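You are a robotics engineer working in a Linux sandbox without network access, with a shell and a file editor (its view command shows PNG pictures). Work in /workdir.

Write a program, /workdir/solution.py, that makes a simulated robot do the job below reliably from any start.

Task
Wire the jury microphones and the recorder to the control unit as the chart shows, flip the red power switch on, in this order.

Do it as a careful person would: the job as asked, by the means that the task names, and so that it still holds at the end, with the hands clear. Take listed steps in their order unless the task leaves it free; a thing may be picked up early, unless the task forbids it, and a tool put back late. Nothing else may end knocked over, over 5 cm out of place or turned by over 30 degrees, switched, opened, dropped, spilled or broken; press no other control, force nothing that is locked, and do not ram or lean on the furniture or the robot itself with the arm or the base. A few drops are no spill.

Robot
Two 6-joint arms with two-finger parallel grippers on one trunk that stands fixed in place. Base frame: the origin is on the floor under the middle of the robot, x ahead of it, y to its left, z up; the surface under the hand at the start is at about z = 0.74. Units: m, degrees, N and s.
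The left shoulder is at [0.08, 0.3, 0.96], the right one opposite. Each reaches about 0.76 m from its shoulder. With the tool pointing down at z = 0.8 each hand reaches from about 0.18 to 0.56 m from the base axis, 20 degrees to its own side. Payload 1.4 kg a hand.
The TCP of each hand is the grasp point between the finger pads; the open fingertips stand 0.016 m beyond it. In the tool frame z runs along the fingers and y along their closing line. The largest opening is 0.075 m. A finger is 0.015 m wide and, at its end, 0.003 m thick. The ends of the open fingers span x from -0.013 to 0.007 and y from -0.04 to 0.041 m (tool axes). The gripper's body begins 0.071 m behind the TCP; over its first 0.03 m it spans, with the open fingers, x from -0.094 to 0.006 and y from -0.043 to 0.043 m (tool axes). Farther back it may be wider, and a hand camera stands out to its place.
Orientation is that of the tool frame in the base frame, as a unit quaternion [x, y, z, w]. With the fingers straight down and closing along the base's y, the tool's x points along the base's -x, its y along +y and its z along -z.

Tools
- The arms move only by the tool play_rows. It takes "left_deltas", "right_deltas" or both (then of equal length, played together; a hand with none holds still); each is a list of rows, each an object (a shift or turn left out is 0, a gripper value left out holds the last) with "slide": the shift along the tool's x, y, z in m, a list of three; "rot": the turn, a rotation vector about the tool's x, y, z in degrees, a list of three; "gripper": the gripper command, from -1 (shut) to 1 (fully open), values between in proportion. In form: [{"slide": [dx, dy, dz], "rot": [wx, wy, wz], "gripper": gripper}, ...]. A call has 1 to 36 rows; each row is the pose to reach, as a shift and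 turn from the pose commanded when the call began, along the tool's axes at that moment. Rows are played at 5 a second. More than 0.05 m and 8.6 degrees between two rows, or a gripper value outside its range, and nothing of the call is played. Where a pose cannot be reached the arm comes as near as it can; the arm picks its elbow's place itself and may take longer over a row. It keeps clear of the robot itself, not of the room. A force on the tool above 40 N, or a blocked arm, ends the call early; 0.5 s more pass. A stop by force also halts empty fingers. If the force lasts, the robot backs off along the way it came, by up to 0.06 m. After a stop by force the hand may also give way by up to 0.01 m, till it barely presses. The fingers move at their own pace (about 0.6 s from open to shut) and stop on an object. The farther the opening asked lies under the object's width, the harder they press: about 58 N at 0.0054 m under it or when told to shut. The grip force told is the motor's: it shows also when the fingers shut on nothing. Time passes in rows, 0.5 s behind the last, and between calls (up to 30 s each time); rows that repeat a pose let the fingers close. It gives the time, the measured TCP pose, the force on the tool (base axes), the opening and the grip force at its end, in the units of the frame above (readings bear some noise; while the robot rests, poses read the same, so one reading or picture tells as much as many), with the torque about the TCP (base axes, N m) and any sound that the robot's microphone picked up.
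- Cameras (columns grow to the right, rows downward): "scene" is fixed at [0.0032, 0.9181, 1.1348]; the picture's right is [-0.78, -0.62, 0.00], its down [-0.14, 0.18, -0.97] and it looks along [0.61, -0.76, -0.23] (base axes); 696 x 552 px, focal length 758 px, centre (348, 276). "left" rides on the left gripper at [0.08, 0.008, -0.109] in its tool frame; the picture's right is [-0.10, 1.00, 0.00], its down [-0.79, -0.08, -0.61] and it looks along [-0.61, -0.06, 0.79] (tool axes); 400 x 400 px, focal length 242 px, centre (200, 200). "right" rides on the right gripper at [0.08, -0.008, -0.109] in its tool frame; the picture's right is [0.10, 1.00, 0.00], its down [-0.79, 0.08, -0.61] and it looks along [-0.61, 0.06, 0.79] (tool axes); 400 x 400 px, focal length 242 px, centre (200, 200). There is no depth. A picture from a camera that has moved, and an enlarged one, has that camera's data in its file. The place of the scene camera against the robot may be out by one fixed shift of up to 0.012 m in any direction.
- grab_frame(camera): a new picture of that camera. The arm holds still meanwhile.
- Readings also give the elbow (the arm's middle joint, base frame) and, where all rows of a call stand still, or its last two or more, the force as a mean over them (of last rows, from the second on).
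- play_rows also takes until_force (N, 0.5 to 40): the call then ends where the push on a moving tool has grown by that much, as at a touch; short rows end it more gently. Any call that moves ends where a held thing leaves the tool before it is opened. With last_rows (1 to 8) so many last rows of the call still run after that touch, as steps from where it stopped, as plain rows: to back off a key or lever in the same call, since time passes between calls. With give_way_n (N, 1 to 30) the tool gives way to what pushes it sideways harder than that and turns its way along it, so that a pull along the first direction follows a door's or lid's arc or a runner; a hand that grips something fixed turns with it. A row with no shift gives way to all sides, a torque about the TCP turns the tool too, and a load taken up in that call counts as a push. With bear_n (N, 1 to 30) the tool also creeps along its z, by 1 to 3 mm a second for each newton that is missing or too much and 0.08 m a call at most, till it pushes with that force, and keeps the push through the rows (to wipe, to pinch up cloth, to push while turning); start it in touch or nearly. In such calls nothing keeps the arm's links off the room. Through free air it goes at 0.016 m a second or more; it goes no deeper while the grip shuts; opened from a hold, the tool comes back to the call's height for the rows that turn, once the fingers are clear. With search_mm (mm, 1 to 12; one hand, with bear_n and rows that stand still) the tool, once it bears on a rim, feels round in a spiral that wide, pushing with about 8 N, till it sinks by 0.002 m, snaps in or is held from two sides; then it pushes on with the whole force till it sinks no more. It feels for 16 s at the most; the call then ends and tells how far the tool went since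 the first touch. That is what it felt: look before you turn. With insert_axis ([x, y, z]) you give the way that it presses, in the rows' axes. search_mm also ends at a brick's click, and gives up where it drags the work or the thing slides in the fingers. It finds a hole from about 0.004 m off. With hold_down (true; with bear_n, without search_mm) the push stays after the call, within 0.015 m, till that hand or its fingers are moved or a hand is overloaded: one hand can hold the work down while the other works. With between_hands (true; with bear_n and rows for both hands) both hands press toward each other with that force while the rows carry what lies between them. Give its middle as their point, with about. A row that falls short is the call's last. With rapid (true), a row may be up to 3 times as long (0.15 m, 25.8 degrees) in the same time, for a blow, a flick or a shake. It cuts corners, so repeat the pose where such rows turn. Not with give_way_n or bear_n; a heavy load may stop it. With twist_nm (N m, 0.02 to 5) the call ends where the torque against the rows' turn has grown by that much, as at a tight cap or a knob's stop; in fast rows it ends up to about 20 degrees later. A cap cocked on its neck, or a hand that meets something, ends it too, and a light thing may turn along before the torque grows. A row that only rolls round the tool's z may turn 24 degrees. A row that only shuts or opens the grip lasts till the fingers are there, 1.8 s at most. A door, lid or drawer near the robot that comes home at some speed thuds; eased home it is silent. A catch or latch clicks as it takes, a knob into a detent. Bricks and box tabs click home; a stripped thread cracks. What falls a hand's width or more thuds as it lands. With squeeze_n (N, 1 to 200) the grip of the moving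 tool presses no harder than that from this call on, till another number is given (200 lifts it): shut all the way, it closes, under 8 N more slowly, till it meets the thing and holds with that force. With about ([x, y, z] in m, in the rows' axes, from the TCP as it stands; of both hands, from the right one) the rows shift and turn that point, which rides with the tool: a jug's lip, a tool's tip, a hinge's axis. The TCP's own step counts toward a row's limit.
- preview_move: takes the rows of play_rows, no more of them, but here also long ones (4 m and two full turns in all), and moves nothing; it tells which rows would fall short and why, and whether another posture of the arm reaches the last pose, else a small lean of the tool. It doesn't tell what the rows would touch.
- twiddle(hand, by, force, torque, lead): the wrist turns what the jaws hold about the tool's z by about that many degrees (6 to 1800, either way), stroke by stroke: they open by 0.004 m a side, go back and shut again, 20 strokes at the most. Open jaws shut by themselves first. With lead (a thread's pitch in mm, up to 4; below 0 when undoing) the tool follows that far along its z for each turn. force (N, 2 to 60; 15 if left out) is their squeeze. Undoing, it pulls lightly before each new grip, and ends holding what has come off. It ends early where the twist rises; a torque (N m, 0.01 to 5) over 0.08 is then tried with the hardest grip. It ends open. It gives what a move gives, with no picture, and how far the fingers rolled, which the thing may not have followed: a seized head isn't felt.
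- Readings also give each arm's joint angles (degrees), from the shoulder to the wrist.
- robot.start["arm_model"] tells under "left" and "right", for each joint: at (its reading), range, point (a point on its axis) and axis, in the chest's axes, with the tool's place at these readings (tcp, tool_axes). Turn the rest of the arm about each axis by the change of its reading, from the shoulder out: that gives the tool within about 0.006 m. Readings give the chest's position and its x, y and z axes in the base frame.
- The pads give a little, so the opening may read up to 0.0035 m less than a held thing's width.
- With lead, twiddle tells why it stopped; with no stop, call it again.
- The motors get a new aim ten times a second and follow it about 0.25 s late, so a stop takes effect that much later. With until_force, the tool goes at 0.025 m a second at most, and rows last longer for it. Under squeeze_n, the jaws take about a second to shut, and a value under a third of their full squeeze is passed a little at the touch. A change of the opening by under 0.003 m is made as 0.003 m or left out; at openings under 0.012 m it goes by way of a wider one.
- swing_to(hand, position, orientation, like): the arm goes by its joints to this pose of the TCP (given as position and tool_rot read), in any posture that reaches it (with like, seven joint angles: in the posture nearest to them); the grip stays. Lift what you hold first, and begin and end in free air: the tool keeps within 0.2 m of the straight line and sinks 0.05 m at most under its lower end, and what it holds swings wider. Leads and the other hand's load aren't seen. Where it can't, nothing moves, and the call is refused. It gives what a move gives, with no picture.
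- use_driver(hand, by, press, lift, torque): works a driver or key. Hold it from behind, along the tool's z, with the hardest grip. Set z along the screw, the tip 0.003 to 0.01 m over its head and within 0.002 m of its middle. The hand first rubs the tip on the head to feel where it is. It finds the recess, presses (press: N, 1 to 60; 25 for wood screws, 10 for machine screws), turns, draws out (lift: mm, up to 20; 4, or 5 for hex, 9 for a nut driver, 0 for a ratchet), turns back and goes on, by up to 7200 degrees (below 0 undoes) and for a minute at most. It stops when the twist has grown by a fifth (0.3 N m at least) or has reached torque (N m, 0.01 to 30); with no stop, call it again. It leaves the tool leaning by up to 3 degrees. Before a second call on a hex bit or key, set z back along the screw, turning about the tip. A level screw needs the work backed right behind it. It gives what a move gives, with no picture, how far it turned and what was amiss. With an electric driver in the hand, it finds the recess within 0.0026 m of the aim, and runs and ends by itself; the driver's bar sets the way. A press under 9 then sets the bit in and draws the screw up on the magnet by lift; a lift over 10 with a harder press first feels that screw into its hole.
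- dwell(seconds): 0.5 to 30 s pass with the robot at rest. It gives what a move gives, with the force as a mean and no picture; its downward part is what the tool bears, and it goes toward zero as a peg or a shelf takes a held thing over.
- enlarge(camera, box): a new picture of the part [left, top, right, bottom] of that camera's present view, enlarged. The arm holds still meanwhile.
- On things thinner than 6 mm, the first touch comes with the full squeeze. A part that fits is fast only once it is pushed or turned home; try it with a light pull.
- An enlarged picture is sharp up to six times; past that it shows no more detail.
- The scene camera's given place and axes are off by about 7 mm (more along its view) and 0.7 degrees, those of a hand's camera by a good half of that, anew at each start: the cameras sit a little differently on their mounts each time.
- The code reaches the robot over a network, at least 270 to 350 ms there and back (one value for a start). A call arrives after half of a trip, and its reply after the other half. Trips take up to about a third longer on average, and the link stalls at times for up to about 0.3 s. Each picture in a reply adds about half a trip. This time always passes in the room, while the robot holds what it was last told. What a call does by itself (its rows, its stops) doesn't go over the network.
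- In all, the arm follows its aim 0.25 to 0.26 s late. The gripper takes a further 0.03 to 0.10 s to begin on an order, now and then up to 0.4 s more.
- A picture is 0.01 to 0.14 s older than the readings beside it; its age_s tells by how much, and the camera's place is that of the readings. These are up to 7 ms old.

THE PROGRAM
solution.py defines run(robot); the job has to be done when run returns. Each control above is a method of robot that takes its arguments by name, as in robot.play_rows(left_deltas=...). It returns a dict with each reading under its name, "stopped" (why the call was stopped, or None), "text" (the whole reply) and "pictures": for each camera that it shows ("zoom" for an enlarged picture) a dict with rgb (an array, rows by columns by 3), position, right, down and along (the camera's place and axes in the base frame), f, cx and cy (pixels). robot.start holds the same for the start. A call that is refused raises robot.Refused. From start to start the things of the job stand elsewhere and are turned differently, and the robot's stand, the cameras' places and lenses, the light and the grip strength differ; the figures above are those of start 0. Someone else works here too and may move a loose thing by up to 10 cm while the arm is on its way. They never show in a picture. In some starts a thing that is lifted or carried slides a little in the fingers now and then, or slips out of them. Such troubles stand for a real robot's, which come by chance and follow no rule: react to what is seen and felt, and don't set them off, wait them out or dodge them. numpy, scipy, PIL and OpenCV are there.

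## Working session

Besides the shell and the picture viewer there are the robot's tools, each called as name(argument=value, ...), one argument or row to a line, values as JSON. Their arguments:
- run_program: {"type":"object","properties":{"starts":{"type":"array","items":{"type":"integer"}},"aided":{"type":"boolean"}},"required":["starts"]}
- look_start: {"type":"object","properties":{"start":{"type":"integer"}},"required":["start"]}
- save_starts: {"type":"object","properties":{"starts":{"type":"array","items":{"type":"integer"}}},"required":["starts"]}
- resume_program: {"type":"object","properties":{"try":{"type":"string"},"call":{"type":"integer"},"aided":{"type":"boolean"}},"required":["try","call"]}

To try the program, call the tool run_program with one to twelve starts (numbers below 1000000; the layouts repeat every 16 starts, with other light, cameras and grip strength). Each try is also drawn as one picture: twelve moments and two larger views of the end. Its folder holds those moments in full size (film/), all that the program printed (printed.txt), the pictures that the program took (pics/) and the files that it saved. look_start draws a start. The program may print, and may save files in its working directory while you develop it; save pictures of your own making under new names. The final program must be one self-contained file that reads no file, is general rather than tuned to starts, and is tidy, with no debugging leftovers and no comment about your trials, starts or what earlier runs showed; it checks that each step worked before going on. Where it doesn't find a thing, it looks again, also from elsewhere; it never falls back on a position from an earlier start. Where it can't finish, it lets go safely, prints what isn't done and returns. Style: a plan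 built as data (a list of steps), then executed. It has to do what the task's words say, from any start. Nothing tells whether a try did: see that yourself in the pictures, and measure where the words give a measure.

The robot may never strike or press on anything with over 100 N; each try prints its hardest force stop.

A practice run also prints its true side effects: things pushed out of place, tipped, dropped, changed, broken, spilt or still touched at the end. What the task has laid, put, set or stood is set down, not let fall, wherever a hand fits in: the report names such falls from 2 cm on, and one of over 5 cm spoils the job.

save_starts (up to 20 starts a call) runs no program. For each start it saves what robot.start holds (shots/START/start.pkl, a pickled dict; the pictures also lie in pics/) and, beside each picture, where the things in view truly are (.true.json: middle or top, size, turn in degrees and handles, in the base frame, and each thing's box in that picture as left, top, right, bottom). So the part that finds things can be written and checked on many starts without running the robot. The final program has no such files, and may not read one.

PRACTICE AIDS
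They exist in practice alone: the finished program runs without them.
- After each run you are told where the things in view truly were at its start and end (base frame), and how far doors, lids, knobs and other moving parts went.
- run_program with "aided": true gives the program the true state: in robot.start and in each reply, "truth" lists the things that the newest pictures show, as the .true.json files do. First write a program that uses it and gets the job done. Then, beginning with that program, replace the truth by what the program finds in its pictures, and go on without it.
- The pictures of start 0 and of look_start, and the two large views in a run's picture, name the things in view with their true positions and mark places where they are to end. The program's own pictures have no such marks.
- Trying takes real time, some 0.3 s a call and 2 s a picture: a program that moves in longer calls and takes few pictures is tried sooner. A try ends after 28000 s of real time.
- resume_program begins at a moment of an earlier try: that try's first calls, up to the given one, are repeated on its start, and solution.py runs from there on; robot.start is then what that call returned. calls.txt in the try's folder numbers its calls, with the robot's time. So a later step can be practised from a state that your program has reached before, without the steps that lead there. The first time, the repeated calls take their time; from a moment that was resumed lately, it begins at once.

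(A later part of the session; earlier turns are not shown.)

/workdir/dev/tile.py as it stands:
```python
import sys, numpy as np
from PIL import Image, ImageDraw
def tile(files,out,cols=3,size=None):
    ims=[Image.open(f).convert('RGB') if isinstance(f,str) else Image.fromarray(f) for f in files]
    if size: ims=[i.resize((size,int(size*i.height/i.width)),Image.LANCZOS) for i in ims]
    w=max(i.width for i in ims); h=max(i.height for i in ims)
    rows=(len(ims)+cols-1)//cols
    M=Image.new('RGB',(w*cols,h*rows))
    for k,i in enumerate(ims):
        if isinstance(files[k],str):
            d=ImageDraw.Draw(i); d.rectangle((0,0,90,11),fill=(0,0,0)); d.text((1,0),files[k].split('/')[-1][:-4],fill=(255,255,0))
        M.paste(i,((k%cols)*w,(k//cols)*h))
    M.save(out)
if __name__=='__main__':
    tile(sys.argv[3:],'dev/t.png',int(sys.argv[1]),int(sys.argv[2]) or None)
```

```bash
cd /workdir && cat src/p4_boxes.py src/p5_plugs.py
```

```text
# ------------------------------------------------- boxes and arm calibration

WINDOW = np.array([17, -17, 29, -16]) * MM  # left, right, top and bottom of a socket with its label


@functools.lru_cache(maxsize=None)
def socket_template(dark, label, colour, pitch):
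    """How a socket and its label look, filtered as the pictures are."""
    fine = 0.2 * MM
    left, _, top, _ = WINDOW
    rows, columns = window_grid(WINDOW, pitch).shape[:2]
    face, plate, hole, ink, line = (70, 125, 65, 190, 170) if dark else (135, 82, 62, 55, 140)
    image = np.full((round(rows * pitch / fine), round(columns * pitch / fine)), face, np.uint8)

    def pixel(offset, height):
        return round((left - offset) / fine), round((top - height) / fine)

    cv2.rectangle(image, pixel(*PLATE / 2), pixel(*-PLATE / 2), plate, -1)
    for shade, thickness in ((hole, -1), (line, 3)):
        if colour == "blue":
            cv2.rectangle(image, pixel(*SLOT / 2), pixel(*-SLOT / 2), shade, thickness)
        else:
            cv2.circle(image, pixel(0, 0), round(RING / 2 / fine), shade, thickness)
    x0, y0 = pixel(LABEL_WIDTH[label] / 2, LABEL_BAND[1])
    x1, y1 = pixel(-LABEL_WIDTH[label] / 2, LABEL_BAND[0])
    image[lettering(label, (x0, y0, x1, y1), image.shape)] = ink
    image = cv2.resize(image.astype(np.float32), (columns, rows), interpolation=cv2.INTER_AREA)
    return band_pass(image, np.ones_like(image), pitch)


def lettering(text, frame, shape):
    """A mask of this shape with the text stretched to fill a frame."""
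    letters = np.zeros((120, 400), np.uint8)
    cv2.putText(letters, text, (20, 90), cv2.FONT_HERSHEY_SIMPLEX, 2.6, 255, 10)
    x, y, w, h = cv2.boundingRect(letters)
    sx, sy = (frame[2] - frame[0]) / w, (frame[3] - frame[1]) / h
    place = np.array([[sx, 0, frame[0] - x * sx], [0, sy, frame[1] - y * sy]])
    return cv2.warpAffine(letters, place, shape[::-1]) > 127


def window_grid(bounds, pitch):
    """The points of a window on a box's front, in a socket's frame, one for each pixel."""
    left, right, top, bottom = bounds
    columns, rows = np.round(np.array([left - right, top - bottom]) / pitch + 1e-6).astype(int)
    offsets, heights = np.meshgrid(left - (np.arange(columns) + 0.5) * pitch, top - (np.arange(rows) + 0.5) * pitch)
    return np.stack([np.zeros_like(offsets), offsets, heights], -1)


def band_pass(image, mask, pitch):
    def blur(sigma):
        return cv2.GaussianBlur(image * mask, (0, 0), sigma) / (cv2.GaussianBlur(mask, (0, 0), sigma) + 1e-3)
    return blur(0.9 * MM / pitch) - blur(6 * MM / pitch)


def match_socket(picture, kind, label, socket, margins, pitch, least):
    """Look for a socket in its front's plane around this pose. Gives (score, point) of the matches, best first."""
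    across, upward = np.round(np.array(margins) / pitch).astype(int)
    grid = window_grid(WINDOW + np.array([across, -across, upward, -upward]) * pitch, pitch)
    pixels = picture.project(socket.apply(grid))
    usable = (picture.read("bare", pixels) > 0.99).astype(np.float32)
    scores = masked_match(band_pass(picture.read("grey", pixels), usable, pitch), usable,
                          socket_template(kind.dark, label, kind.sockets[label][1], pitch))
    rows, columns = np.nonzero((scores > least) & (scores == ndimage.maximum_filter(scores, 9)))
    points = socket.apply(np.stack([0 * rows, across - columns, upward - rows], -1) * pitch)
    return sorted(zip(scores[rows, columns], points), key=lambda match: -match[0])


def sight_sockets(picture, kind, label):
    """All sockets of this look in a picture, best first. No place is assumed."""
    found = []
    for x, yaw, y in itertools.product(np.arange(0.42, 0.63, 0.025), np.radians([-14, 0, 14]),
                                       picture.pose.p[1] + np.arange(-0.3, 0.31, 0.12)):
        found += match_socket(picture, kind, label, level_pose(x, y, TABLE + SOCKET_HEIGHT, yaw),
                              (0.062, 0.05), 1.2 * MM, 0.55)
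    distinct = []
    for score, point in sorted(found, key=lambda match: -match[0]):
        if all(np.linalg.norm(picture.project(point) - picture.project(other)) > 12 * MM * picture.scale(point)
               for _, other in distinct):
            distinct.append((score, point))
    return distinct


def sight_boxes(picture, kind):
    """All boxes of this kind in a picture, best first, as (score, {label: where its socket is seen})."""
    sockets = [sight_sockets(picture, kind, label) for label in kind.sockets]
    offsets = [offset for offset, _ in kind.sockets.values()]
    boxes = []
    for matches in itertools.product(*sockets):
        scores, points = zip(*matches)
        x = np.mean(points, axis=0)[0]
        rays = np.array(points) - picture.pose.p
        points = picture.pose.p + rays * (x - picture.pose.p[0]) / rays[:, :1]
        spacing = offsets[0] - offsets[-1]
        if np.linalg.norm(points[0] - points[-1] - [0, spacing, 0]) <= 0.25 * spacing:
            boxes.append((np.mean(scores), dict(zip(kind.sockets, points))))
    return sorted(boxes, key=lambda box: -box[0])


def socket_edges(kind, label):
    """Points on a socket's printed edges in the box's frame, with outward normals and the kind of each edge."""
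    offset, colour = kind.sockets[label]
    places, normals, signs = [], [], []
    outlines = [(PLATE, 3.8 * MM, 5, -1 if kind.dark else 1)]
    if colour == "blue":
        outlines.append((SLOT, 2.2 * MM, 3, 0))
    else:
        for angle in np.arange(12) * np.pi / 6:
            normals.append([np.cos(angle), np.sin(angle)])
            places.append(np.array(normals[-1]) * RING / 2)
            signs.append(0)
    for size, corner, count, sign in outlines:
        for normal in np.array([[1, 0], [-1, 0], [0, 1], [0, -1]]):
            for share in np.linspace(-1, 1, count):
                places.append(normal * size / 2 + share * normal[::-1] * (size / 2 - corner))
                normals.append(normal)
                signs.append(sign)
    points = np.insert(np.array(places) + [offset, SOCKET_HEIGHT], 0, 0, axis=1)
    return points, np.insert(np.array(normals, float), 0, 0, axis=1), np.array(signs)


class Room:
    """The boxes' places and both arms' errors, estimated together by an iterated Kalman filter."""

    VIEW_SPREAD = np.r_[[0.8 * MM] * 3, np.radians([0.25] * 3)]
    BOX_SPREAD = np.array([0.05, 0.05, 0.3, 0.8 * MM, 0.01])  # x, y, yaw, and the lift and roll from a cable beneath

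    def __init__(self, arms):
        self.arms = arms
        size = len(Arm.ERROR_SPREAD)
        self.index = {side: np.arange(size) + k * size for k, side in enumerate(arms)}
        self.index.update({name: np.arange(5) + len(arms) * size + 5 * k for k, name in enumerate(BOXES)})
        spread = np.concatenate([Arm.ERROR_SPREAD] * len(arms) + [self.BOX_SPREAD] * len(BOXES))
        self.state, self.covariance = np.zeros(len(spread)), np.diag(spread ** 2)
        self.known = set()

    def box(self, name, state=None):
        """A box's frame: under the middle of its front, x into the box, y to the left."""
        x, y, yaw, lift, roll = (self.state if state is None else state)[self.index[name]]
        return level_pose(x, y, TABLE + lift, yaw) @ Pose(turn([roll, 0, 0]), np.zeros(3))

    def socket(self, name, label, state=None):
        return self.box(name, state).advanced(0, BOXES[name].sockets[label][0], SOCKET_HEIGHT)

    def in_open(self, points):
        """Whether these points of the table lie in front of the row of boxes."""
        clear = points[..., 0] < max(self.box(name).p[0] for name in self.known) + 0.04
        for name in self.known:
            local = self.box(name).inverse().apply(points)
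            clear &= (local[..., 0] < -3 * MM) | (np.abs(local[..., 1]) > BOXES[name].width / 2 + 15 * MM)
        return clear

    def clearance(self, points):
        """The least distance of these points from the boxes; below 0 if one is inside."""
        least = np.inf
        for name in self.known:
            half = np.array([BOX_DEPTH, BOXES[name].width, 2 * BOX_HEIGHT]) / 2
            beyond = np.abs(self.box(name).inverse().apply(points) - [half[0], 0, 0]) - half
            least = min(least, (np.linalg.norm(beyond.clip(0), axis=1) + beyond.max(1).clip(None, 0)).min())
        return least

    def loosen(self, name, shift, angle):
        """Allow for a box having moved."""
        self.covariance[self.index[name], self.index[name]] += np.square([shift, shift, angle, 0.3 * MM, 0.003])

    def follow(self, name, label, plug):
        """Take a box to have gone along with the plug that was pushed into it."""
        front = level_pose(*plug.p, plug.yaw).advanced(y=-BOXES[name].sockets[label][0])
        self.state[self.index[name][:3]] = *front.p[:2], plug.yaw
        self.loosen(name, 5 * MM, 0.1)

    def _place_camera(self, picture, state, view):
        picture.arm.errors = state[self.index[picture.arm.side]]
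        picture.pose = (picture.arm.corrected(picture.read_tool, picture.joints) @ picture.arm.mount).nudged(view)

    def _solve(self, pictures, marks, state):
        """Fit the state and this view's own error to marks (picture, box, points, normals, pixels, sigma)."""
        size = len(self.state)
        information = np.zeros((size + 6, size + 6))
        information[:size, :size] = np.linalg.inv(self.covariance)
        information[size:, size:] = np.diag(self.VIEW_SPREAD ** -2)
        prior = np.r_[self.state, np.zeros(6)]
        for limit in (None, None, 12, 6, 4, 4):
            total, pull = information.copy(), information @ (prior - state)
            for picture in pictures:
                self._place_camera(picture, state, state[size:])
            misfits = []
            for picture, name, points, normals, pixels, sigma in marks:
                box = self.box(name, state)
                points = box.apply(points)
                misfit = ((pixels - picture.project(points)) * normals).sum(1) / sigma
                slopes = picture.slopes(points, normals) / sigma
                by_view = np.hstack([-slopes, np.cross(slopes, points - picture.pose.p)])
                rows = np.zeros((len(points), size + 6))
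                rows[:, size:] = by_view
                rows[:, self.index[picture.arm.side]] = by_view @ picture.arm.error_slopes(
                    picture.read_tool, picture.joints, picture.pose.p)
                by_turn = np.cross(points - box.p, slopes)
                rows[:, self.index[name]] = np.c_[slopes[:, :2], by_turn[:, 2], slopes[:, 2], by_turn @ box.R[:, 0]]
                weight = 1 / (1 + np.abs(misfit) / 3) if limit is None else tukey(misfit, limit)
                total += rows.T @ (weight[:, None] * rows)
                pull += rows.T @ (weight * misfit)
                misfits.append(misfit)
            state = state + np.linalg.solve(total, pull)
        for picture in pictures:
            self._place_camera(picture, state, state[size:])
        surprise = (state - prior) @ information @ (state - prior)
        return state, np.linalg.inv(total)[:size, :size], misfits, surprise

    @staticmethod
    def _point_mark(picture, name, label, seen, sigma):
        point = np.array([0, BOXES[name].sockets[label][0], SOCKET_HEIGHT])
        return (picture, name, np.array([point] * 2), np.eye(2), np.array([picture.project(seen)] * 2),
                sigma * picture.scale(seen))

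    def introduce(self, picture, sightings):
        """Start from rough sightings {name: {label: point}} of boxes, then measure them."""
        marks = []
        for name, sockets in sightings.items():
            if name not in self.known:
                index = self.index[name]
                self.state[index] = [*np.mean(list(sockets.values()), axis=0)[:2], 0, 0, 0]
                self.covariance[index, :] = self.covariance[:, index] = 0
                self.covariance[index, index] = self.BOX_SPREAD ** 2
            marks += [self._point_mark(picture, name, label, point, 1.2 * MM) for label, point in sockets.items()]
        state = self._solve([picture], marks, np.r_[self.state, np.zeros(6)])[0]
        seen = self.observe([picture], sightings, state=state)
        self.known.update(name for name, _ in seen)
        return seen

    def observe(self, pictures, names=None, reach=10 * MM, state=None):
        """Measure the sockets that these pictures, all from one pose, show. Gives the sockets that were seen."""
        size = len(self.state)
        state = np.r_[self.state, np.zeros(6)] if state is None else state
        sockets, marks = [], []
        for picture, name in itertools.product(pictures, sorted(self.known if names is None else names)):
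            self._place_camera(picture, state, state[size:])
            for label in BOXES[name].sockets:
                socket = self.socket(name, label, state)
                pixel, facing = picture.project(socket.p), unit(socket.p - picture.pose.p) @ socket.R[:, 0]
                if facing < 0.45 or (pixel < 0).any() or (pixel > picture.rgb.shape[1::-1]).any():
                    continue
                for _, point in match_socket(picture, BOXES[name], label, socket, (reach, reach), 0.5 * MM, 0.55)[:1]:
                    sockets.append((picture, name, label))
                    marks.append(self._point_mark(picture, name, label, point, 0.6 * MM))
        for search in (1.6 * MM, 1.0 * MM, 0.7 * MM):
            if not sockets:
                break
            state = self._solve(pictures, marks, state)[0]
            marks = [self._edge_marks(*socket, state, search) for socket in sockets]
        seen = set()
        if sockets:
            state, covariance, misfits, surprise = self._solve(pictures, marks, state)
            self.debug = (marks, misfits, surprise)
            seen = {socket[1:] for socket, misfit in zip(sockets, misfits) if (np.abs(misfit) < 2.5).sum() >= 12}
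            if seen and surprise < 80:
                self.state, self.covariance = state[:size], covariance
                return seen
        for picture in pictures:
            self._place_camera(picture, self.state, np.zeros(6))
        return set()

    def _edge_marks(self, picture, name, label, state, search):
        box = self.box(name, state)
        local, outwards, signs = socket_edges(BOXES[name], label)
        points, outwards = box.apply(local), outwards @ box.R.T
        pixels, normals = picture.edge_normals(points, np.cross(outwards, box.R[:, 0]), outwards)
        scale = picture.scale(points.mean(0))
        offset, strength = picture.find_edges("grey", pixels, normals, max(1.5, search * scale), signs,
                                              length=np.where(signs == 0, 0.8, 1.6) * MM * scale, mask="bare")
        good = (strength > 1.5) & ((signs != 0) | (scale > 2.5 / MM))
        pixels = pixels + offset[:, None] * normals
        return picture, name, local[good], normals[good], pixels[good], 0.25 + 0.04 * MM * scale


# --------------------------------------------------------------------- plugs

def ring(x, radius, count=16):
    angles = (np.arange(count) + 0.5) * 2 * np.pi / count
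    return np.c_[np.full(count, x), radius * np.cos(angles), radius * np.sin(angles)]


class PlugKind:
    """A plug's shape as convex clouds. Its frame lies in the middle of the body's front, x toward the tip."""

    def __init__(self, colour, length, width, height, rounding, relief, tip):
        self.colour, self.length, self.width, self.height, self.tip = colour, length, width, height, tip
        if colour == "red":
            radius = (width / 2 - rounding) / np.cos(np.pi / 8)
            core = np.vstack([ring(-rounding, radius, 8), ring(rounding - length, radius, 8)])
        else:
            half = np.array([length, width, height]) / 2 - rounding
            core = np.array(list(itertools.product((-1, 1), repeat=3))) * half - [length / 2, 0, 0]
        ball = unit(np.array([way for way in itertools.product((-1, 0, 1), repeat=3) if any(way)], float))
        self.body = (core[:, None] + rounding * ball).reshape(-1, 3)
        relief_length, thick, thin = relief
        self.tail = length + relief_length
        self.relief = np.vstack([ring(-length, thick), ring(-self.tail, thin)])
        self.stub = np.vstack([ring(-self.tail, thin), ring(-self.tail - 25 * MM, thin + 2 * MM)])
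        self.middle = np.array([-length / 2, 0, 0])


PLUGS = {
    "blue": PlugKind("blue", 30 * MM, 17 * MM, 14 * MM, 1.8 * MM, np.array([11, 4.75, 3]) * MM, 12 * MM),
    "red": PlugKind("red", 30 * MM, 13.5 * MM, 13.5 * MM, 0.3 * MM, np.array([11, 4.75, 3]) * MM, 29 * MM),
}


def hull_of(picture, cloud):
    """The corners of a convex cloud's outline, as points and as pixels."""
    pixels = picture.project(cloud).astype(np.float32)
    order = cv2.convexHull(pixels, returnPoints=False)[:, 0]
    return cloud[order], pixels[order]


def plug_outline(picture, kind, pose):
    """Points along the plug's outline, their pixels and outward pixel normals."""
    hulls = [hull_of(picture, pose.apply(cloud)) for cloud in (kind.body, kind.relief, kind.stub)]
    margin = 0.8 * MM * picture.scale(pose.p)
    outline = []
    for hull, count in zip(hulls, (72, 24)):
        corners, pixels = hull
        sides = np.roll(pixels, -1, 0) - pixels
        lengths = np.linalg.norm(sides, axis=1)
        ends = np.cumsum(lengths)
        for place in (np.arange(count) + 0.5) * ends[-1] / count:
            k = np.searchsorted(ends, place)
            share = 1 - (ends[k] - place) / lengths[k]
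            pixel = pixels[k] + share * sides[k]
            if all(other is hull or cv2.pointPolygonTest(other[1], tuple(map(float, pixel)), True) < -margin
                   for other in hulls):
                point = corners[k] + share * (corners[(k + 1) % len(corners)] - corners[k])
                outline.append(np.r_[point, sides[k, 1] / lengths[k], -sides[k, 0] / lengths[k]])
    points, normals = np.hsplit(np.array(outline), [3])
    return points, picture.project(points), normals


def fit_plug(pictures, kind, prior, spread, start=None, reaches=(3, 3, 2, 1.5, 1, 0.7, 0.7)):
    """Fit a plug's outline, with a prior pose and its spread about the body's middle in the plug's axes.

    Gives the pose and the share of the visible outline that agrees with it.
    """
    pose = start or prior
    axes = np.kron(np.eye(2), prior.R)
    information = axes @ np.diag(np.asarray(spread) ** -2.0) @ axes.T
    for reach in reaches:
        middle = pose.apply(kind.middle)
        total = information.copy()
        pull = information @ np.r_[prior.apply(kind.middle) - middle, turn_vector(prior.R @ pose.R.T)]
        agreed = []
        for picture in pictures:
            scale = picture.scale(middle)
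            points, pixels, normals = plug_outline(picture, kind, pose)
            search = max(reach * MM * scale, 1.5)
            offset, strength = picture.find_edges(kind.colour, pixels, normals, search, -1, length=0.5 * MM * scale)
            sigma = 0.4 + 0.15 * MM * scale
            weight = np.clip(strength / 6 - 0.5, 0, 1) * tukey(offset, 1.1 * search) / sigma ** 2
            slopes = picture.slopes(points, normals)
            slopes = np.hstack([slopes, np.cross(points - middle, slopes)])
            total += slopes.T @ (weight[:, None] * slopes)
            pull += slopes.T @ (weight * offset)
            visible = picture.read("free", pixels + 3 * normals) > 0.99
            agreed += list(((weight > 0) & (np.abs(offset) < 2 * sigma))[visible])
        step = np.linalg.solve(total, pull)
        pose = Pose(pose.R, middle).nudged(step).advanced(*-kind.middle)
    return pose, np.sum(agreed) / max(len(agreed), 20)


def slide_outline(picture, kind, pose, reach):
    """Slide the plug's outline over the picture, at its height. Gives the best score and the pose there."""
    _, pixels, normals = plug_outline(picture, kind, pose)
    middle, name = pose.apply(kind.middle), "is " + kind.colour
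    pitch = MM * picture.scale(middle)
    steps = np.arange(-reach / MM, reach / MM + 0.1) * pitch
    shifts = np.stack(np.meshgrid(steps, steps), -1).reshape(-1, 1, 2)
    inside, outside = (picture.read(name, pixels + shifts + way * 1.3 * pitch * normals) for way in (-1, 1))
    cable, tip = (picture.read(name, picture.project(pose.apply(np.outer(places, [1, 0, 0]))) + shifts).mean(1)
                  for places in (-kind.tail + np.array([6, 3, 0, -3]) * MM, np.array([8, 10, 12]) * MM))
    scores = 0.8 * (inside * (1 - 0.7 * outside)).mean(1) + 0.2 * (cable - tip)
    best = picture.on_plane(picture.project(middle) + shifts[scores.argmax(), 0], middle[2])
    return scores.max(), pose.shifted(best - middle)


@dataclass
class Plug:
    """A loose plug as it was last seen."""
    kind: PlugKind
    pose: Pose
    score: float

    @property
    def middle(self):
        return self.pose.apply(self.kind.middle)


LYING = np.r_[20 * MM, 20 * MM, 1.5 * MM, np.radians([6, 3, 25])]


def sight_plugs(picture, kind, allowed):
    """The plugs of this kind that lie on the table, at places that the given test allows."""
    mask = picture.channel("is " + kind.colour) * picture.channel("free")
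    thickness = cv2.GaussianBlur(cv2.distanceTransform(mask.astype(np.uint8), cv2.DIST_L2, 5), (0, 0), 1.5)
    rows, columns = np.nonzero((thickness > 2) & (thickness == ndimage.maximum_filter(thickness, 7)))
    middles = picture.on_plane(np.c_[columns, rows].astype(float), TABLE + kind.height / 2)
    radii = thickness[rows, columns] / picture.scale(middles)
    tried, plugs = [], []
    for radius, middle in sorted(zip(radii, middles), key=lambda spot: -spot[0]):
        if radius < 3.8 * MM or not allowed(middle) or any(np.linalg.norm(middle - other) < 9 * MM for other in tried):
            continue
        tried.append(middle)
        guesses = [slide_outline(picture, kind, level_pose(*middle, yaw).advanced(*-kind.middle), 8 * MM)
                   for yaw in np.radians(np.arange(0, 360, 12))]
        pose = max(guesses, key=lambda guess: guess[0])[1]
        pose, agreed = fit_plug([picture], kind, pose, LYING, reaches=(2.5, 2, 1.5, 1.5))
        plugs.append(Plug(kind, pose, (slide_outline(picture, kind, pose, MM)[0] + agreed) / 2))
    return plugs


def distinct_plugs(plugs, least=0.55):
    kept = []
    for plug in sorted(plugs, key=lambda plug: -plug.score):
        if plug.score > least and all(np.linalg.norm(plug.middle - other.middle) > 16 * MM for other in kept):
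            kept.append(plug)
    return kept


def trace_cable(picture, kind, start, ends, in_open):
    """Follow the cable from one plug for a lead's length. Gives the misfit of its ending at each other plug."""
    height, stride = TABLE + 3 * MM, 6 * MM

    def tail(pose):
        here, beyond = picture.on_plane(picture.project(pose.apply(kind.stub[[0, 16]] * [1, 0, 0])), height)
        return complex(*here[:2]), complex(*unit(beyond - here)[:2])

    def miss(places):
        points = np.stack([places.real, places.imag, np.full(places.shape, height)], -1)
        pixels = picture.project(points)
        other = picture.read("is red" if kind.colour == "blue" else "is blue", pixels)
        shown = picture.read("free", pixels) * (1 - other) * in_open(points)
        return (1 - picture.read("is " + kind.colour, pixels)) * (0.3 + 0.7 * shown)

    goals, goal_headings = np.array([tail(end) for end in ends]).T[:, :, None]
    bends = np.radians([-36, -22, -12, -5, 0, 5, 12, 22, 36])
    place, heading = tail(start)
    places, headings, costs = place + 1j * heading * np.arange(-1, 2) * MM, np.full(3, heading), np.zeros(3)
    best = np.full(len(ends), np.inf)
    for length in np.arange(stride, 1.25 * CABLE, stride):
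        headings = headings[:, None] * np.exp(1j * bends)
        places = places[:, None] + stride * headings
        costs = costs[:, None] + 2.5 * bends ** 2 + miss(places) + miss(places - stride / 2 * headings)
        order = np.argsort(costs, axis=None)
        places, headings, costs = (values.ravel()[order] for values in (places, headings, costs))
        cells = np.round(places / (2.5 * MM)) + 1e4 * np.round(np.angle(headings) / 0.2)
        keep = np.sort(np.unique(cells, return_index=True)[1])[:1500]
        places, headings, costs = places[keep], headings[keep], costs[keep]
        arrival = (np.abs(places - goals) / (4 * MM)) ** 2 + (np.abs(headings + goal_headings) / 0.5) ** 2
        best = np.minimum(best, (costs + arrival).min(1) + ((length - CABLE) / (18 * MM)) ** 2)
    return best


def side_by_side(one, other):
    """How unlike the two ends of a lead that was laid down in a U these plugs lie."""
    along, across, _ = one.pose.R.T @ (other.middle - one.middle)
    return ((along / (20 * MM)) ** 2 + ((abs(across) - 55 * MM) / (14 * MM)) ** 2
            + (wrap(one.pose.yaw - other.pose.yaw) / 0.3) ** 2)


def pairings(items):
    """All ways to pair these items off; of an odd number, one is left over."""
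    if len(items) % 2:
        for spare in items:
            yield from pairings([item for item in items if item != spare])
    elif not items:
        yield []
    else:
        for mate in items[1:]:
            for rest in pairings([item for item in items[1:] if item != mate]):
                yield [(items[0], mate)] + rest
```

```bash
cd /workdir && cat dev/wrap.py dev/notes.py dev/lib.py dev/build.py; ls runs; ls runs/010_start0 | head -30
```

```text
# ---- development wrapper
import pickle, traceback, io, contextlib, zlib
np.set_printoptions(suppress=True, precision=1, linewidth=200)
NOTES = []; TRACE = []; _STATE = {'calls': 0, 't': 0}
def _t(*a): TRACE.append('[%d %.0fs] ' % (_STATE['calls'], _STATE['t']) + ' '.join(str(x) for x in a))
class _Rec:
    def __init__(s, r):
        s._r = r; s.start = r.start; s.Refused = r.Refused; s.log = []
    def __getattr__(s, name):
        def call(**kw):
            out = getattr(s._r, name)(**kw); _STATE['calls'] += 1; _STATE['t'] = out.get('time', _STATE['t'])
            s.log.append((name, kw, out))
            odd = [l for l in out['text'].split('\n') if l.startswith(('heard', 'stopped')) or 'reach' in l or 'short' in l]
            if odd: _t('   !!', odd)
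            return out
        return call
def _note(tag, pic, pts=None, **kw):
    NOTES.append(dict(tag=tag, call=_STATE['calls'], rgb=cv2.imencode('.jpg', pic.rgb.clip(0, 255).astype(np.uint8), [1, 92])[1], pts=pts, **kw))
def _pp(p): return '%s %s' % (np.round(p.p * 1000, 1), np.round(Rotation.from_matrix(p.R).as_euler('xyz', degrees=True), 1))
def _hook(owner, name, after=None, before=None):
    get = (lambda: owner[name]) if isinstance(owner, dict) else (lambda: getattr(owner, name))
    try: f = get()
    except (KeyError, AttributeError): return
    def g(*a, **k):
        c = before(*a, **k) if before else None
        out = f(*a, **k)
        if after: after(out, *a, **k)
        return out
    if isinstance(owner, dict): owner[name] = g
    else: setattr(owner, name, g)
import sys as _sys
def _fit_after(out, pictures, kind, prior, *a, **k):
    who = _sys._getframe(2).f_code.co_name
    if who == 'sight_plugs' or who.startswith('<'): return
    _note('%s %.2f' % (who[-5:], out[1]), pictures[-1], plug_outline(pictures[-1], kind, out[0])[1]); _t('  ', who, '%.2f' % out[1], _pp(out[0]), 'd', _pp(prior.inverse() @ out[0]), 'gap %.1f' % (pictures[-1].gap * 1000))
_hook(globals(), 'fit_plug', _fit_after)
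def _obs_after(out, room, pictures, *a, **k):
    pic = pictures[0]; pts = [pic.project(room.box(n).apply(socket_edges(BOXES[n], l)[0])) for n in room.known for l in BOXES[n].sockets]
    _note('obs %d' % len(out), pic, np.vstack(pts) if pts else None)
    _t('   observe', sorted(n[0] + n[-1] + l for n, l in out), 'surprise %.0f' % getattr(room, 'debug', [0, 0, -1])[2], {n[0] + n[-1]: np.round(room.state[room.index[n]] * [1e3, 1e3, 57.3, 1e3, 57.3], 1).tolist() for n in {n for n, _ in out}} if len(out) < 3 else '')
_hook(Room, 'observe', _obs_after)
def _leads_after(out, job, kind, *a):
    for pic in out[1]: _note('map', pic, np.vstack([plug_outline(pic, kind, p.pose)[1] for p in out[0]]) if out[0] else None)
_hook(Job, 'sight_leads', _leads_after)
_hook(Job, 'pair_plugs', lambda out, *a, **k: _t('pairs', [['%.0f,%.0f/%.0f %.2f' % (*(p.middle[:2] * 1000), np.degrees(p.pose.yaw), p.score) for p in q] for q in out]))
_hook(Job, 'choose_grasp', lambda g, job, plug, *a, **k: _t('   grasp', g.arm.side, np.round(hand_numbers(g.tool) * [1e3, 1e3, 1e3, 1, 1, 1]), 'gap %.0f' % (g.gap * 1000), 'plug yaw %.0f' % np.degrees(plug.pose.yaw)))
for _n in ('plug_in', 'set_down', 'let_go', 'insert', 'push', 'carry'): _hook(Job, _n, before=(lambda n: lambda *a, **k: _t(n, [x for x in a if isinstance(x, tuple)]))(_n))
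def _steer_after(out, arm, *a, **k):
    fr = _sys._getframe(2)
    if fr.f_code.co_name == 'push':
        L = fr.f_locals; _t('      f %.1f' % L['force'], _pp(L['mouth'].inverse() @ L['grasp'].plug), arm.force)
_hook(Arm, 'steer', _steer_after)
_print = print
def print(*a): _t('PRINT', *a); _print(*a)
_run = run
def run(robot):
    rec = _Rec(robot)
    try:
        _run(rec)
    except Exception:
        print(traceback.format_exc()[-700:])
    finally:
        open('trace.txt', 'w').write('\n'.join(TRACE) + '\n')
        pickle.dump(dict(start=robot.start, log=rec.log, notes=NOTES), open('log.pkl', 'wb'))
import sys,glob,pickle; sys.path.insert(0,'/workdir/dev')
import numpy as np, cv2
from tile import tile
def folder(run):
    r,_,s=run.partition(':'); return sorted(glob.glob(f'/workdir/runs/{int(r):03d}_start{s or "*"}'))[0]
def load(run): return pickle.load(open(folder(run)+'/log.pkl','rb'))
def render(n,size,pts=True):
    im=n['rgb'] if n['rgb'].ndim==3 else cv2.imdecode(n['rgb'],1); k=size/max(im.shape[:2]); im=cv2.resize(im,None,fx=k,fy=k,interpolation=cv2.INTER_AREA if k<1 else cv2.INTER_CUBIC)
    if pts and n.get('pts') is not None:
        for p in np.clip((n['pts']+0.5)*k-0.5,-1000,3000): cv2.circle(im,tuple(np.round(p*16).astype(int).tolist()),12,(255,255,0),-1,cv2.LINE_AA,4)
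    cv2.putText(im,f"{n.get('call')} {n['tag']}",(3,14),0,0.5,(0,255,0),1); return im
def pick(run,sel):
    N=[n for n in load(run)['notes'] if 'rgb' in n]
    tags=[s for s in sel if not s[0].isdigit()]; rng=[tuple(map(int,(s.split('-')*2)[:2])) for s in sel if s[0].isdigit()]
    return [n for n in N if (not tags or any(t.lstrip('_') in n['tag'] for t in tags)) and (not rng or any(a<=n['call']<=b for a,b in rng))]
if __name__=='__main__':
    tile([render(n,int(sys.argv[3])) for n in pick(sys.argv[1],sys.argv[4:])],'/workdir/dev/t.png',int(sys.argv[2]))
import glob,pickle,sys,numpy as np
np.set_printoptions(suppress=True,linewidth=170,precision=2)
SRC=''.join(open(f).read() for f in sorted(glob.glob('/workdir/src/p*.py')))
exec(compile(SRC,'SRC','exec'),globals())
class FakeRobot:
    def __init__(s,n): s.start=pickle.load(open(f'/workdir/shots/{n}/start.pkl','rb'))
def survey(n):
    L=pickle.load(open(glob.glob(f'/workdir/runs/00[67]_start{n}/log.pkl')[0],'rb'))['pics']
    r=FakeRobot(n); return r,L
def mkpic(p,arm,second=None):
    arm.joints=np.radians(p['q'])[arm.moving]; arm.gap=p.get('gap',0.075)
    pic=Picture(p,arm)
    if second is not None: pic.widen(second)
    return pic
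import glob,sys
s=''.join(open(f).read() for f in sorted(glob.glob('/workdir/src/p*.py')))
for f in sys.argv[1:]: s+='\n\n'+open(f).read()
compile(s,'s','exec'); open('/workdir/solution.py','w').write(s); print(len(s.splitlines()),'lines')
002_start1
003_start0
004_start0
005_start0
006_start0
006_start1
006_start2
006_start3
006_start4
006_start5
006_start6
006_start7
007_start10
007_start11
007_start12
007_start13
007_start14
007_start15
007_start8
007_start9
008_start0
009_start0
010_start0
010_start11
010_start7
calls.txt
film
film.png
log.pkl
pics
printed.txt
solution.py
trace.txt
```

```bash
cd /workdir && sed -n 25,135p runs/010_start0/trace.txt | cut -c1-190
```

```text
[55 94s]       f 0.0 [-7.6  0.8  0.2] [0.4 0.5 0.2] [-6.1  1.8  5.7]
[56 96s]       f 0.5 [-5.9  1.   0.6] [0.4 0.7 0.2] [-4.7  0.7  7.1]
[57 97s]       f 1.1 [-5.1  1.3  0.5] [ 0.4  1.  -0. ] [-7.9  1.1  6.8]
[58 98s]       f 1.8 [-4.3  1.7  0.7] [ 0.5  0.9 -0.4] [-9.5  0.2  5.4]
[59 100s]       f 4.2 [-2.1  1.7  1.6] [ 0.6  1.  -0.6] [-4.8 -1.1  6.1]
[60 101s]       f 4.6 [-1.7  2.2  1.8] [ 0.4  1.2 -0.9] [-12.7   0.8   3.7]
[61 103s]       f 7.0 [-0.8  2.3  2.3] [ 0.4  1.2 -1. ] [-15.    0.3   2.7]
[62 104s]       f 9.3 [0.9 2.5 2.6] [ 0.3  0.8 -1.5] [-13.7   0.4   1.7]
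[63 106s]    !! ['heard: snap']
[63 106s]       f 11.4 [6.8 1.2 3.5] [ 0.  -0.2 -1. ] [-17.4  -1.3  -1.1]
[64 108s]       f 11.4 [2.8 0.1 1.4] [-0.1  1.1 -0.6] [-7.4  1.7  1.3]
[69 115s]    observe ['clREC', 'm1IN', 'm1OUT', 'rrIN'] surprise 1 
[76 126s] pairs [['361,-137/102 1.00', '414,-126/103 1.00'], ['415,8/113 1.00', '466,29/113 1.00'], ['447,148/-59 0.97', '523,161/5 1.00']]
[76 126s] plug_in [('microphone 1', 'IN')]
[76 126s]    grasp left [445. 152. 759.  30. -59.   0.] gap 31 plug yaw -59
[79 139s]    measure_plug 1.00 [453.1 134.6 746.5] [ -0.5   6.5 -62.4] d [-1.1 -0.5  3.5] [-2.8  0.3 -3.4] gap 49.9
[79 139s]    grasp left [444. 153. 760.  30. -62.   0.] gap 31 plug yaw -62
[81 142s]    measure_plug 0.95 [454.5 132.2 747.1] [ -0.5  -1.2 -62.4] d [2.6 0.1 0.9] [-0.  -7.6  0. ] gap 31.0
[85 148s]    measure_held 0.77 [453.2 131.8 747.8] [ -0.1  -1.2 -62.4] d [-0.3  0.1  0.1] [-0.3 -1.2  0.2] gap 16.2
[85 148s] carry [('microphone 1', 'IN')]
[87 152s]    measure_held 0.94 [473.8   2.3 788.9] [-0.4 -0.4  3.1] d [-0.3  0.   0.2] [0.  0.  0.2] gap 16.2
[88 152s]    observe ['m1IN'] surprise 3 {'m1': [528.5, 15.2, 4.2, -0.2, 0.0]}
[88 152s] insert [('microphone 1', 'IN')]
[89 156s] push []
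[90 157s]       f 0.0 [-25.3  -0.4   0.1] [-0.1 -0.1  0. ] [-0.5  0.7  1.3]
[91 158s]       f 0.0 [-21.6  -0.4   0. ] [-0.1 -0.3  0.2] [-4.6  2.4  0.5]
[92 159s]       f 0.0 [-17.3  -0.5   0.1] [-0.2 -0.1 -0. ] [-4.5  3.8  0.3]
[93 161s]       f 0.0 [-13.    0.2   0.6] [-0.1  0.  -0.1] [-4.6  2.7  1.4]
[94 162s]       f 0.0 [-10.2   0.8  -0.4] [ 0.1  0.3 -0.1] [-5.3  2.3  1.6]
[95 163s]       f 0.3 [-9.6  1.1 -0.3] [ 0.4  0.9 -0.3] [-6.8  2.5  1.9]
[96 164s]       f 1.1 [-9.4  1.1 -0.4] [ 0.4  1.  -0.3] [-7.3  2.7  3. ]
[97 166s]       f 2.1 [-9.1  0.9  0.4] [ 0.4  0.8 -0.3] [-6.9  2.5  2.5]
[98 167s]       f 3.0 [-5.9  1.5  1.6] [ 0.6  0.  -0.3] [-9.6  4.6  1.8]
[99 168s]       f 3.2 [-3.5  2.1  1.4] [ 0.7  0.1 -0.3] [-9.4  2.7  2.5]
[100 170s]       f 3.6 [-2.6  2.5  1.8] [ 0.3  0.7 -0.7] [-3.3 -2.7  3.5]
[101 171s]       f 5.9 [-1.1  3.   2.4] [ 0.3  0.3 -1.1] [-4.7 -4.2  2.7]
[102 173s]       f 8.0 [7.  8.6 3.8] [ 0.9 -0.4 -1.2] [-4.9  2.5 -1.8]
[103 174s]       f 7.0 [11.9 11.   3.4] [ 0.5 -0.1 -1.8] [-7.5  2.  -3.6]
[104 175s]       f 6.8 [15.  12.4  2.8] [ 0.3  0.4 -2.2] [-14.3   4.8  -1.8]
[105 176s]       f 7.0 [15.2 13.   2.4] [ 0.3  1.  -2.4] [-14.2   2.6   0.2]
[106 178s]       f 9.5 [16.6 13.3  3. ] [ 0.4  0.8 -2.8] [-7.5 -3.2  2.7]
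[107 180s]       f 11.6 [17.7 13.5  3.3] [ 0.4  1.  -2.9] [-9.3 -3.1  4.3]
[108 181s]       f 13.9 [18.7 14.2  4. ] [ 0.3  0.9 -3.1] [-15.3  -3.4   3.5]
[109 182s]       f 16.1 [20.4 14.   4.4] [ 0.   0.7 -3.6] [-13.6  -4.8   3.6]
[110 184s]       f 18.2 [21.1 13.5  5.2] [ 0.1  0.9 -3.7] [-26.5   3.    1.2]
[111 185s]       f 20.5 [22.  13.4  6.1] [ 0.1  0.8 -3.8] [-31.5   5.    0. ]
[112 187s]    !! ['stopped in row 3 (left hand): the arm was blocked (hand on something outside); the commanded pose is now the measured one']
[112 187s]       f 22.8 [15.7 10.2  5. ] [-0.4  2.2 -4.9] [-0.9 -4.5  2.1]
[113 188s]       f 22.8 [16.1 11.8  4.9] [-0.3  2.9 -4.9] [-13.2   1.    4. ]
[114 188s]    measure_held 0.91 [540.7  59.7 770.6] [-0.1  4.2 -0.7] d [-0.6 -0.  -0.3] [ 0.1  1.3 -0.1] gap 15.9
[115 191s] push []
[116 192s]       f 0.0 [-6.7  1.5  2.3] [-0.1  0.8  1.8] [-1.3  3.1 -3.9]
[117 194s]       f 3.3 [-6.   2.   2.3] [0.4 0.2 0.6] [ 2.  -1.8  1.7]
[118 195s]       f 4.2 [-4.6  3.3  2.5] [0.6 0.1 0.5] [-4.2  1.3  0.7]
[119 196s]       f 4.8 [-3.7  4.8  3.2] [ 0.5 -0.   0.6] [-1.5 -1.1 -2.1]
[120 198s]       f 7.1 [-1.7  6.8  4. ] [0.5 0.  0.2] [-1.5 -0.8 -3.9]
[121 199s]       f 7.6 [-0.   8.3  4.3] [ 0.6  0.  -0.3] [-2.2 -1.1 -3.7]
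[122 201s]       f 9.6 [ 2.8 11.4  4.8] [ 0.7 -0.4 -0.8] [-0.8 -2.6 -4.1]
[123 202s]       f 9.9 [ 7.3 15.9  5.9] [ 1.2 -0.7 -1.3] [ 0.9 -2.  -6. ]
[124 203s]       f 9.8 [ 9.9 18.6  6.3] [ 1.  -0.3 -2.2] [-6.1  1.4 -5.6]
[125 204s]       f 10.2 [12.6 20.5  7.2] [ 0.9 -0.4 -3.1] [-1.1 -2.1 -7.4]
[126 206s]       f 10.5 [15.8 23.3  8.9] [ 0.8 -0.7 -4. ] [-1.6 -2.7 -6.6]
[127 207s]       f 10.8 [16.7 23.9  8.7] [ 0.2 -0.2 -4.5] [-8.3 -0.1 -8.1]
[128 209s]       f 13.1 [17.7 24.4  9.3] [ 0.1 -0.4 -5.1] [-10.3   0.5  -6.8]
[129 210s]       f 15.3 [19.4 24.6 10.4] [ 0.3 -0.6 -5.9] [-10.1  -1.5  -6.4]
[130 212s]    !! ['heard: snap']
[130 212s]       f 17.4 [22.5 23.9 12.9] [-0.  -0.8 -6.8] [-15.9   1.4  -5.9]
[131 214s]       f 17.4 [10.  24.7  8.6] [-0.   1.3 -7.8] [ 6.7 -2.7 -5.8]
[136 222s]    observe ['m1OUT', 'm2IN', 'm2OUT'] surprise 5 
[143 233s] pairs [['361,-138/103 1.00', '414,-127/103 1.00'], ['415,7/113 1.00', '466,28/113 1.00']]
[143 233s] plug_in [('microphone 2', 'IN')]
[143 233s]    grasp right [467.  23. 759.  30. 103.   0.] gap 34 plug yaw 113
[145 243s]    measure_plug 1.00 [460.1  44.4 747.9] [ -1.6  -3.5 112. ] d [-1.3  0.4  2.9] [-4.8 -3.4 -0.6] gap 49.9
[145 243s]    grasp right [467.  25. 759.  30. 102.   0.] gap 34 plug yaw 112
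[147 245s]    measure_plug 1.00 [459.4  43.1 749.2] [  0.4  -1.9 112.5] d [-0.9  1.1  1.5] [2.  1.6 0.5] gap 33.9
[151 251s]    measure_held 0.96 [462.3  43.2 749.3] [  0.   -2.5 102. ] d [-0.7  0.   2.3] [-0.2 -2.6 -0. ] gap 16.2
[151 251s] carry [('microphone 2', 'IN')]
[153 256s]    measure_held 0.96 [ 482.2 -140.5  789.3] [ 0.  -0.6 -1.2] d [-0.4 -0.   0.2] [-0.2  0.   0.2] gap 16.2
[154 256s]    observe ['m2OUT'] surprise 1 {'m2': [531.8, -139.4, -1.8, 1.2, -0.0]}
[156 260s]    measure_held 0.93 [485.3 -72.1 789.1] [-0.2 -0.5 -1.6] d [-0.1  0.   0.1] [-0.   0.1  0. ] gap 16.2
[157 260s]    observe ['m2IN', 'm2OUT'] surprise 1 {'m2': [531.6, -139.2, -1.9, 1.2, 0.1]}
[157 260s] insert [('microphone 2', 'IN')]
[158 264s] push []
[159 265s]       f 0.0 [-26.5  -0.8  -0.4] [ 0.2  0.4 -0.1] [-3.5 -1.5  0.8]
[160 266s]       f 0.0 [-21.2   0.6   0.1] [ 0.4 -0.1  0.2] [-2.5 -0.2  0.7]
[161 268s]       f 0.0 [-16.3   1.3  -0.1] [ 0.3 -0.2  0.1] [-4.2 -0.6  1. ]
[162 269s]       f 0.0 [-11.8   1.2  -0. ] [ 0.3 -0.3 -0.1] [-4.  -2.   0.8]
[163 270s]       f 0.0 [-9.5 -0.5  0.4] [-0.   0.2 -0.1] [-5.2 -1.2  1.7]
[164 271s]       f 0.4 [-8.1 -0.8  0.2] [-0.1  0.1 -0. ] [-3.9 -0.8  5. ]
[165 273s]       f 1.1 [-6.9 -1.1  0.2] [-0.1  0.5  0.2] [-8.  -1.8  4.8]
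[166 274s]       f 1.8 [-4.8 -1.   0.4] [-0.1  0.4  0.1] [-7.7 -1.9  3.4]
[167 275s]       f 2.2 [-3.6 -1.5  0.6] [-0.2  0.5  0.4] [-3.7  1.7  5.3]
[168 277s]       f 4.4 [-1.4 -1.6  0.9] [-0.1  0.5  0.6] [-12.7  -1.5   3.1]
[169 278s]       f 4.9 [-0.8 -1.3  1.1] [-0.3  0.7  0.5] [-13.8  -2.5   3.7]
[170 280s]       f 7.2 [5.2 1.2 2.1] [ 0.5 -0.5  0.5] [-12.7   0.7   1.6]
[171 281s]       f 6.7 [6.5 1.9 2. ] [0.2 0.3 0.4] [-14.8   0.2   1.4]
[172 282s]       f 8.9 [10.2  1.8  2.2] [ 0.1 -0.1  0.1] [-9.1  1.5  3.1]
[173 284s]       f 9.0 [10.5  1.7  1.8] [0.  0.7 0.1] [-18.   -2.3   3.1]
[174 285s]       f 11.4 [11.8  1.2  2.2] [ 0.1  0.5 -0.1] [-19.4  -1.1   6.2]
[175 287s]       f 13.6 [13.5  1.2  2.6] [ 0.1  0.5 -0.1] [-23.9  -1.6   4.1]
[176 288s]       f 15.7 [14.2  1.1  3.2] [-0.   0.6 -0.3] [-26.5  -3.    2.2]
[177 290s]    !! ['heard: snap']
[177 290s]       f 18.0 [17.  -1.8  3.9] [-0.4  0.  -0.6] [-29.1  -5.1   3.3]
[178 293s]       f 18.0 [11.2 -2.4  1.3] [-0.4  1.4 -0.2] [-3.   1.7  1.8]
[183 299s]    observe ['m1OUT', 'm2OUT', 'm3IN', 'm3OUT'] surprise 2 
[190 311s] pairs [['360,-137/103 1.00', '413,-126/103 1.00'], ['417,3/118 1.00', '528,-108/-2 1.00']]
[190 311s] plug_in [('microphone 1', 'OUT')]
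[190 311s]    grasp right [418.  -3. 759.  30.  98.   0.] gap 36 plug yaw 118
[193 323s]    measure_plug 1.00 [411.   13.8 747. ] [ -0.5   0.5 117. ] d [-0.5 -0.4  1.3] [-6.4  1.8 -1.6] gap 50.2
[193 323s]    grasp right [419.  -5. 759.  30.  97.   0.] gap 36 plug yaw 117
[195 326s]    measure_plug 1.00 [410.2  15.2 749.1] [  0.3  -0.7 117.2] d [1.6 0.1 2.1] [ 0.8 -1.3  0.2] gap 36.0
```

```bash
cd /workdir && cat dev/exp_common.py dev/exp2.py; tail -5 runs/010_start0/calls.txt | cut -c1-200; cat dev/stiff.py
```

```text
def hand(x,y,z,tilt,yaw=0,lean=0): return Pose(hand_rotation(tilt,yaw,lean),np.array([x,y,z],float))
def note(tag,pic=None,**kw):
    NOTES.append(dict(tag=tag,**kw,**({} if pic is None else dict(rgb=pic.rgb.astype(np.uint8),f=pic.f,centre=pic.centre,pose=(pic.pose.R,pic.pose.p),tool=(pic.tool.R,pic.tool.p),gap=pic.gap,side=pic.arm.side,mount=(pic.arm.mount.R,pic.arm.mount.p)))))
def say(A,tag,r):
    d=A.read_tool.inverse()@A.command
    print(tag,'| p',np.round(A.tool.p*1000,1),'cmd-read',np.round((A.command.p-A.read_tool.p)*1000,1),np.round(np.degrees(turn_vector(d.R)),1),'F',A.force,'gap %.1f'%(A.gap*1000),'ff',r[A.side+'_finger_force'],r['stopped'],[ (k,r[k]) for k in r if 'sound' in k or 'heard' in k])
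    NOTES.append(dict(tag=tag,text=r['text']))
def quick_survey(robot):
    arms={k:Arm(robot,k) for k in ('left','right')}; room=Room(arms)
    for side,A in arms.items():
        s=A.sign
        A.move(hand(0.33,s*0.3,0.885,0))
        A.mount=fit_fingers(Picture(A.zoom([100,80,300,280]),A))
        A.move(hand(0.36,s*0.22,0.92,36),gap=0)
        pic=A.wide_picture()
        if side=='left': sg={n:sight_boxes(pic,BOXES[n])[0][1] for n in ('control','recorder')}
        else: sg={f'microphone {i+1}':b for i,b in enumerate(sorted([b for _,b in sight_boxes(pic,MICROPHONE)[:3]],key=lambda b:-b['IN'][1]))}
        room.introduce(pic,sg)
    for side,A in arms.items():
        s=A.sign
        for y,yaw in ((0.33,-20),(0.0,15)):
            A.move(hand(0.40,s*y,0.87,40,s*yaw)); room.observe([A.wide_picture()],reach=0.02)
        A.move(hand(0.36,s*0.35,0.92,20))
    return arms,room
def scene(robot,tag):
    NOTES.append(dict(tag=tag,rgb=robot.grab_frame(camera='scene')['pictures']['scene']['rgb']))
def sz(robot,tag,box):
    r=robot.enlarge(camera='scene',box=box)
    NOTES.append(dict(tag=tag,rgb=r['pictures']['zoom']['rgb'],truth=r.get('truth')))
def try_plug(robot,A,room,cx,cy,yaw,back,pin,name,label,box):
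    yaw=np.radians(yaw+90); plug=level_pose(cx,cy,TABLE+0.007,yaw).advanced(back)
    G=Pose(hand_rotation(30),np.array([-0.0195,0,0.012]))
    A.move((plug@G).shifted(UP*0.06),(plug@G).shifted(UP*0.025),gap=0.036)
    A.move(plug@G,stride=0.008)
    A.set_fingers(0)
    held=A.tool.inverse()@plug
    note('shut',A.close_picture(plug.apply([-0.014,0,0]),100))
    sock=room.socket(name,label)
    def at(d): return sock.advanced(-d)@held.inverse()
    up=A.tool.shifted(UP*0.03); mid=up.toward(at(pin+0.03).shifted(UP*0.012),0.5)
    A.move(up,mid,at(pin+0.03).shifted(UP*0.012),at(pin+0.02),stride=0.02)
    A.move(at(pin+0.004),stride=0.008)
    note('close',A.close_picture((A.tool@held).p,100)); sz(robot,'close',box)
    for k in range(26):
        now=sock.inverse()@A.tool@held
        want=at(-now.p[0]-(0.003 if k<5 else 0.005))
        r=A.play([A.command@A.tool.inverse()@want]*2)
        now=sock.inverse()@A.tool@held
        d=A.read_tool.inverse()@A.command
        extra=[l for l in r['text'].split('\n') if not l.startswith(('left','right','chest','time'))]
        print(k,np.round(now.p*1000,1),np.round(np.degrees(turn_vector(now.R)),1),'| cmd',np.round((A.command.p-A.read_tool.p)*1000),np.round(np.degrees(turn_vector(d.R))[1],1),'F',A.force,extra or '')
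        if k%5==4: sz(robot,'k%d'%k,box)
        if A.force[0]<-30 or r['stopped']: break
    note('in',A.close_picture((A.tool@held).p,100)); sz(robot,'in',box)
    r=A.move(A.tool,stride=0.008); say(A,'relaxed',r)
    A.set_fingers(0.03)
    note('open',A.close_picture(sock.p,100))
    A.move(A.tool.shifted(UP*0.03-0.02*sock.R[:,0]),A.tool.shifted(UP*0.08-0.06*sock.R[:,0]),stride=0.015)
    A.move(hand(0.36,A.sign*0.35,0.92,20)); sz(robot,'away',box)
def run(robot):
    arms,room=quick_survey(robot)
    try_plug(robot,arms['left'],room,0.444,0.284,158,0.0135,0.013,'control','MICS',[320,310,450,440])
    try_plug(robot,arms['right'],room,0.4675,0.028,22,0.0135,0.013,'microphone 2','IN',[430,260,560,390])
524 928.7 s enlarge
525 932.1 s play_rows
526 934.8 s play_rows
527 937.3 s play_rows
528 941.2 s play_rows
import sys; sys.path.insert(0,'dev')
from lib import *
from notes import load
D=load(sys.argv[1])
class R: start=D['start']
arms={k:Arm(R,k) for k in ('left','right')}
out={k:[] for k in arms}; dead=set()
for i,(name,kw,o) in enumerate(D['log']):
    if name!='play_rows': continue
    for side,A in arms.items():
        if side+'_deltas' not in kw: continue
        r=kw[side+'_deltas'][-1]
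        A.command=A.command@Pose(turn(np.radians(r['rot'])),np.array(r['slide']))
        A.take_readings(o)
        if 'bear_n' in kw or o['stopped']: dead.add(side)
        if side in dead: continue
        ax,pt,now=A.chain(A.joints); J=np.hstack([np.cross(ax,now.p-pt),ax])
        qc,_=A.solve(A.command,A.joints); qr,_=A.solve(A.read_tool,A.joints)
        d=np.linalg.solve(J.T,np.r_[A.command.p-A.read_tool.p,turn_vector(A.command.R@A.read_tool.R.T)])
        d=qc-qr
        tau=-J@np.r_[A.force,o[side+'_torque']]
        out[side].append((d,tau))
        if len(sys.argv)>2: print(i+1,side[0],np.degrees(d),tau)
for side in arms:
    d,t=map(np.array,zip(*out[side]))
    print(side,len(d))
    for j in range(6):
        k,b=np.polyfit(d[:,j],t[:,j],1); print(' J%d k %.1f b %.2f res %.2f  d mean %.2f sd %.2f deg'%(j+1,k,b,np.std(t[:,j]-k*d[:,j]-b),np.degrees(d[:,j].mean()),np.degrees(d[:,j].std())))
```

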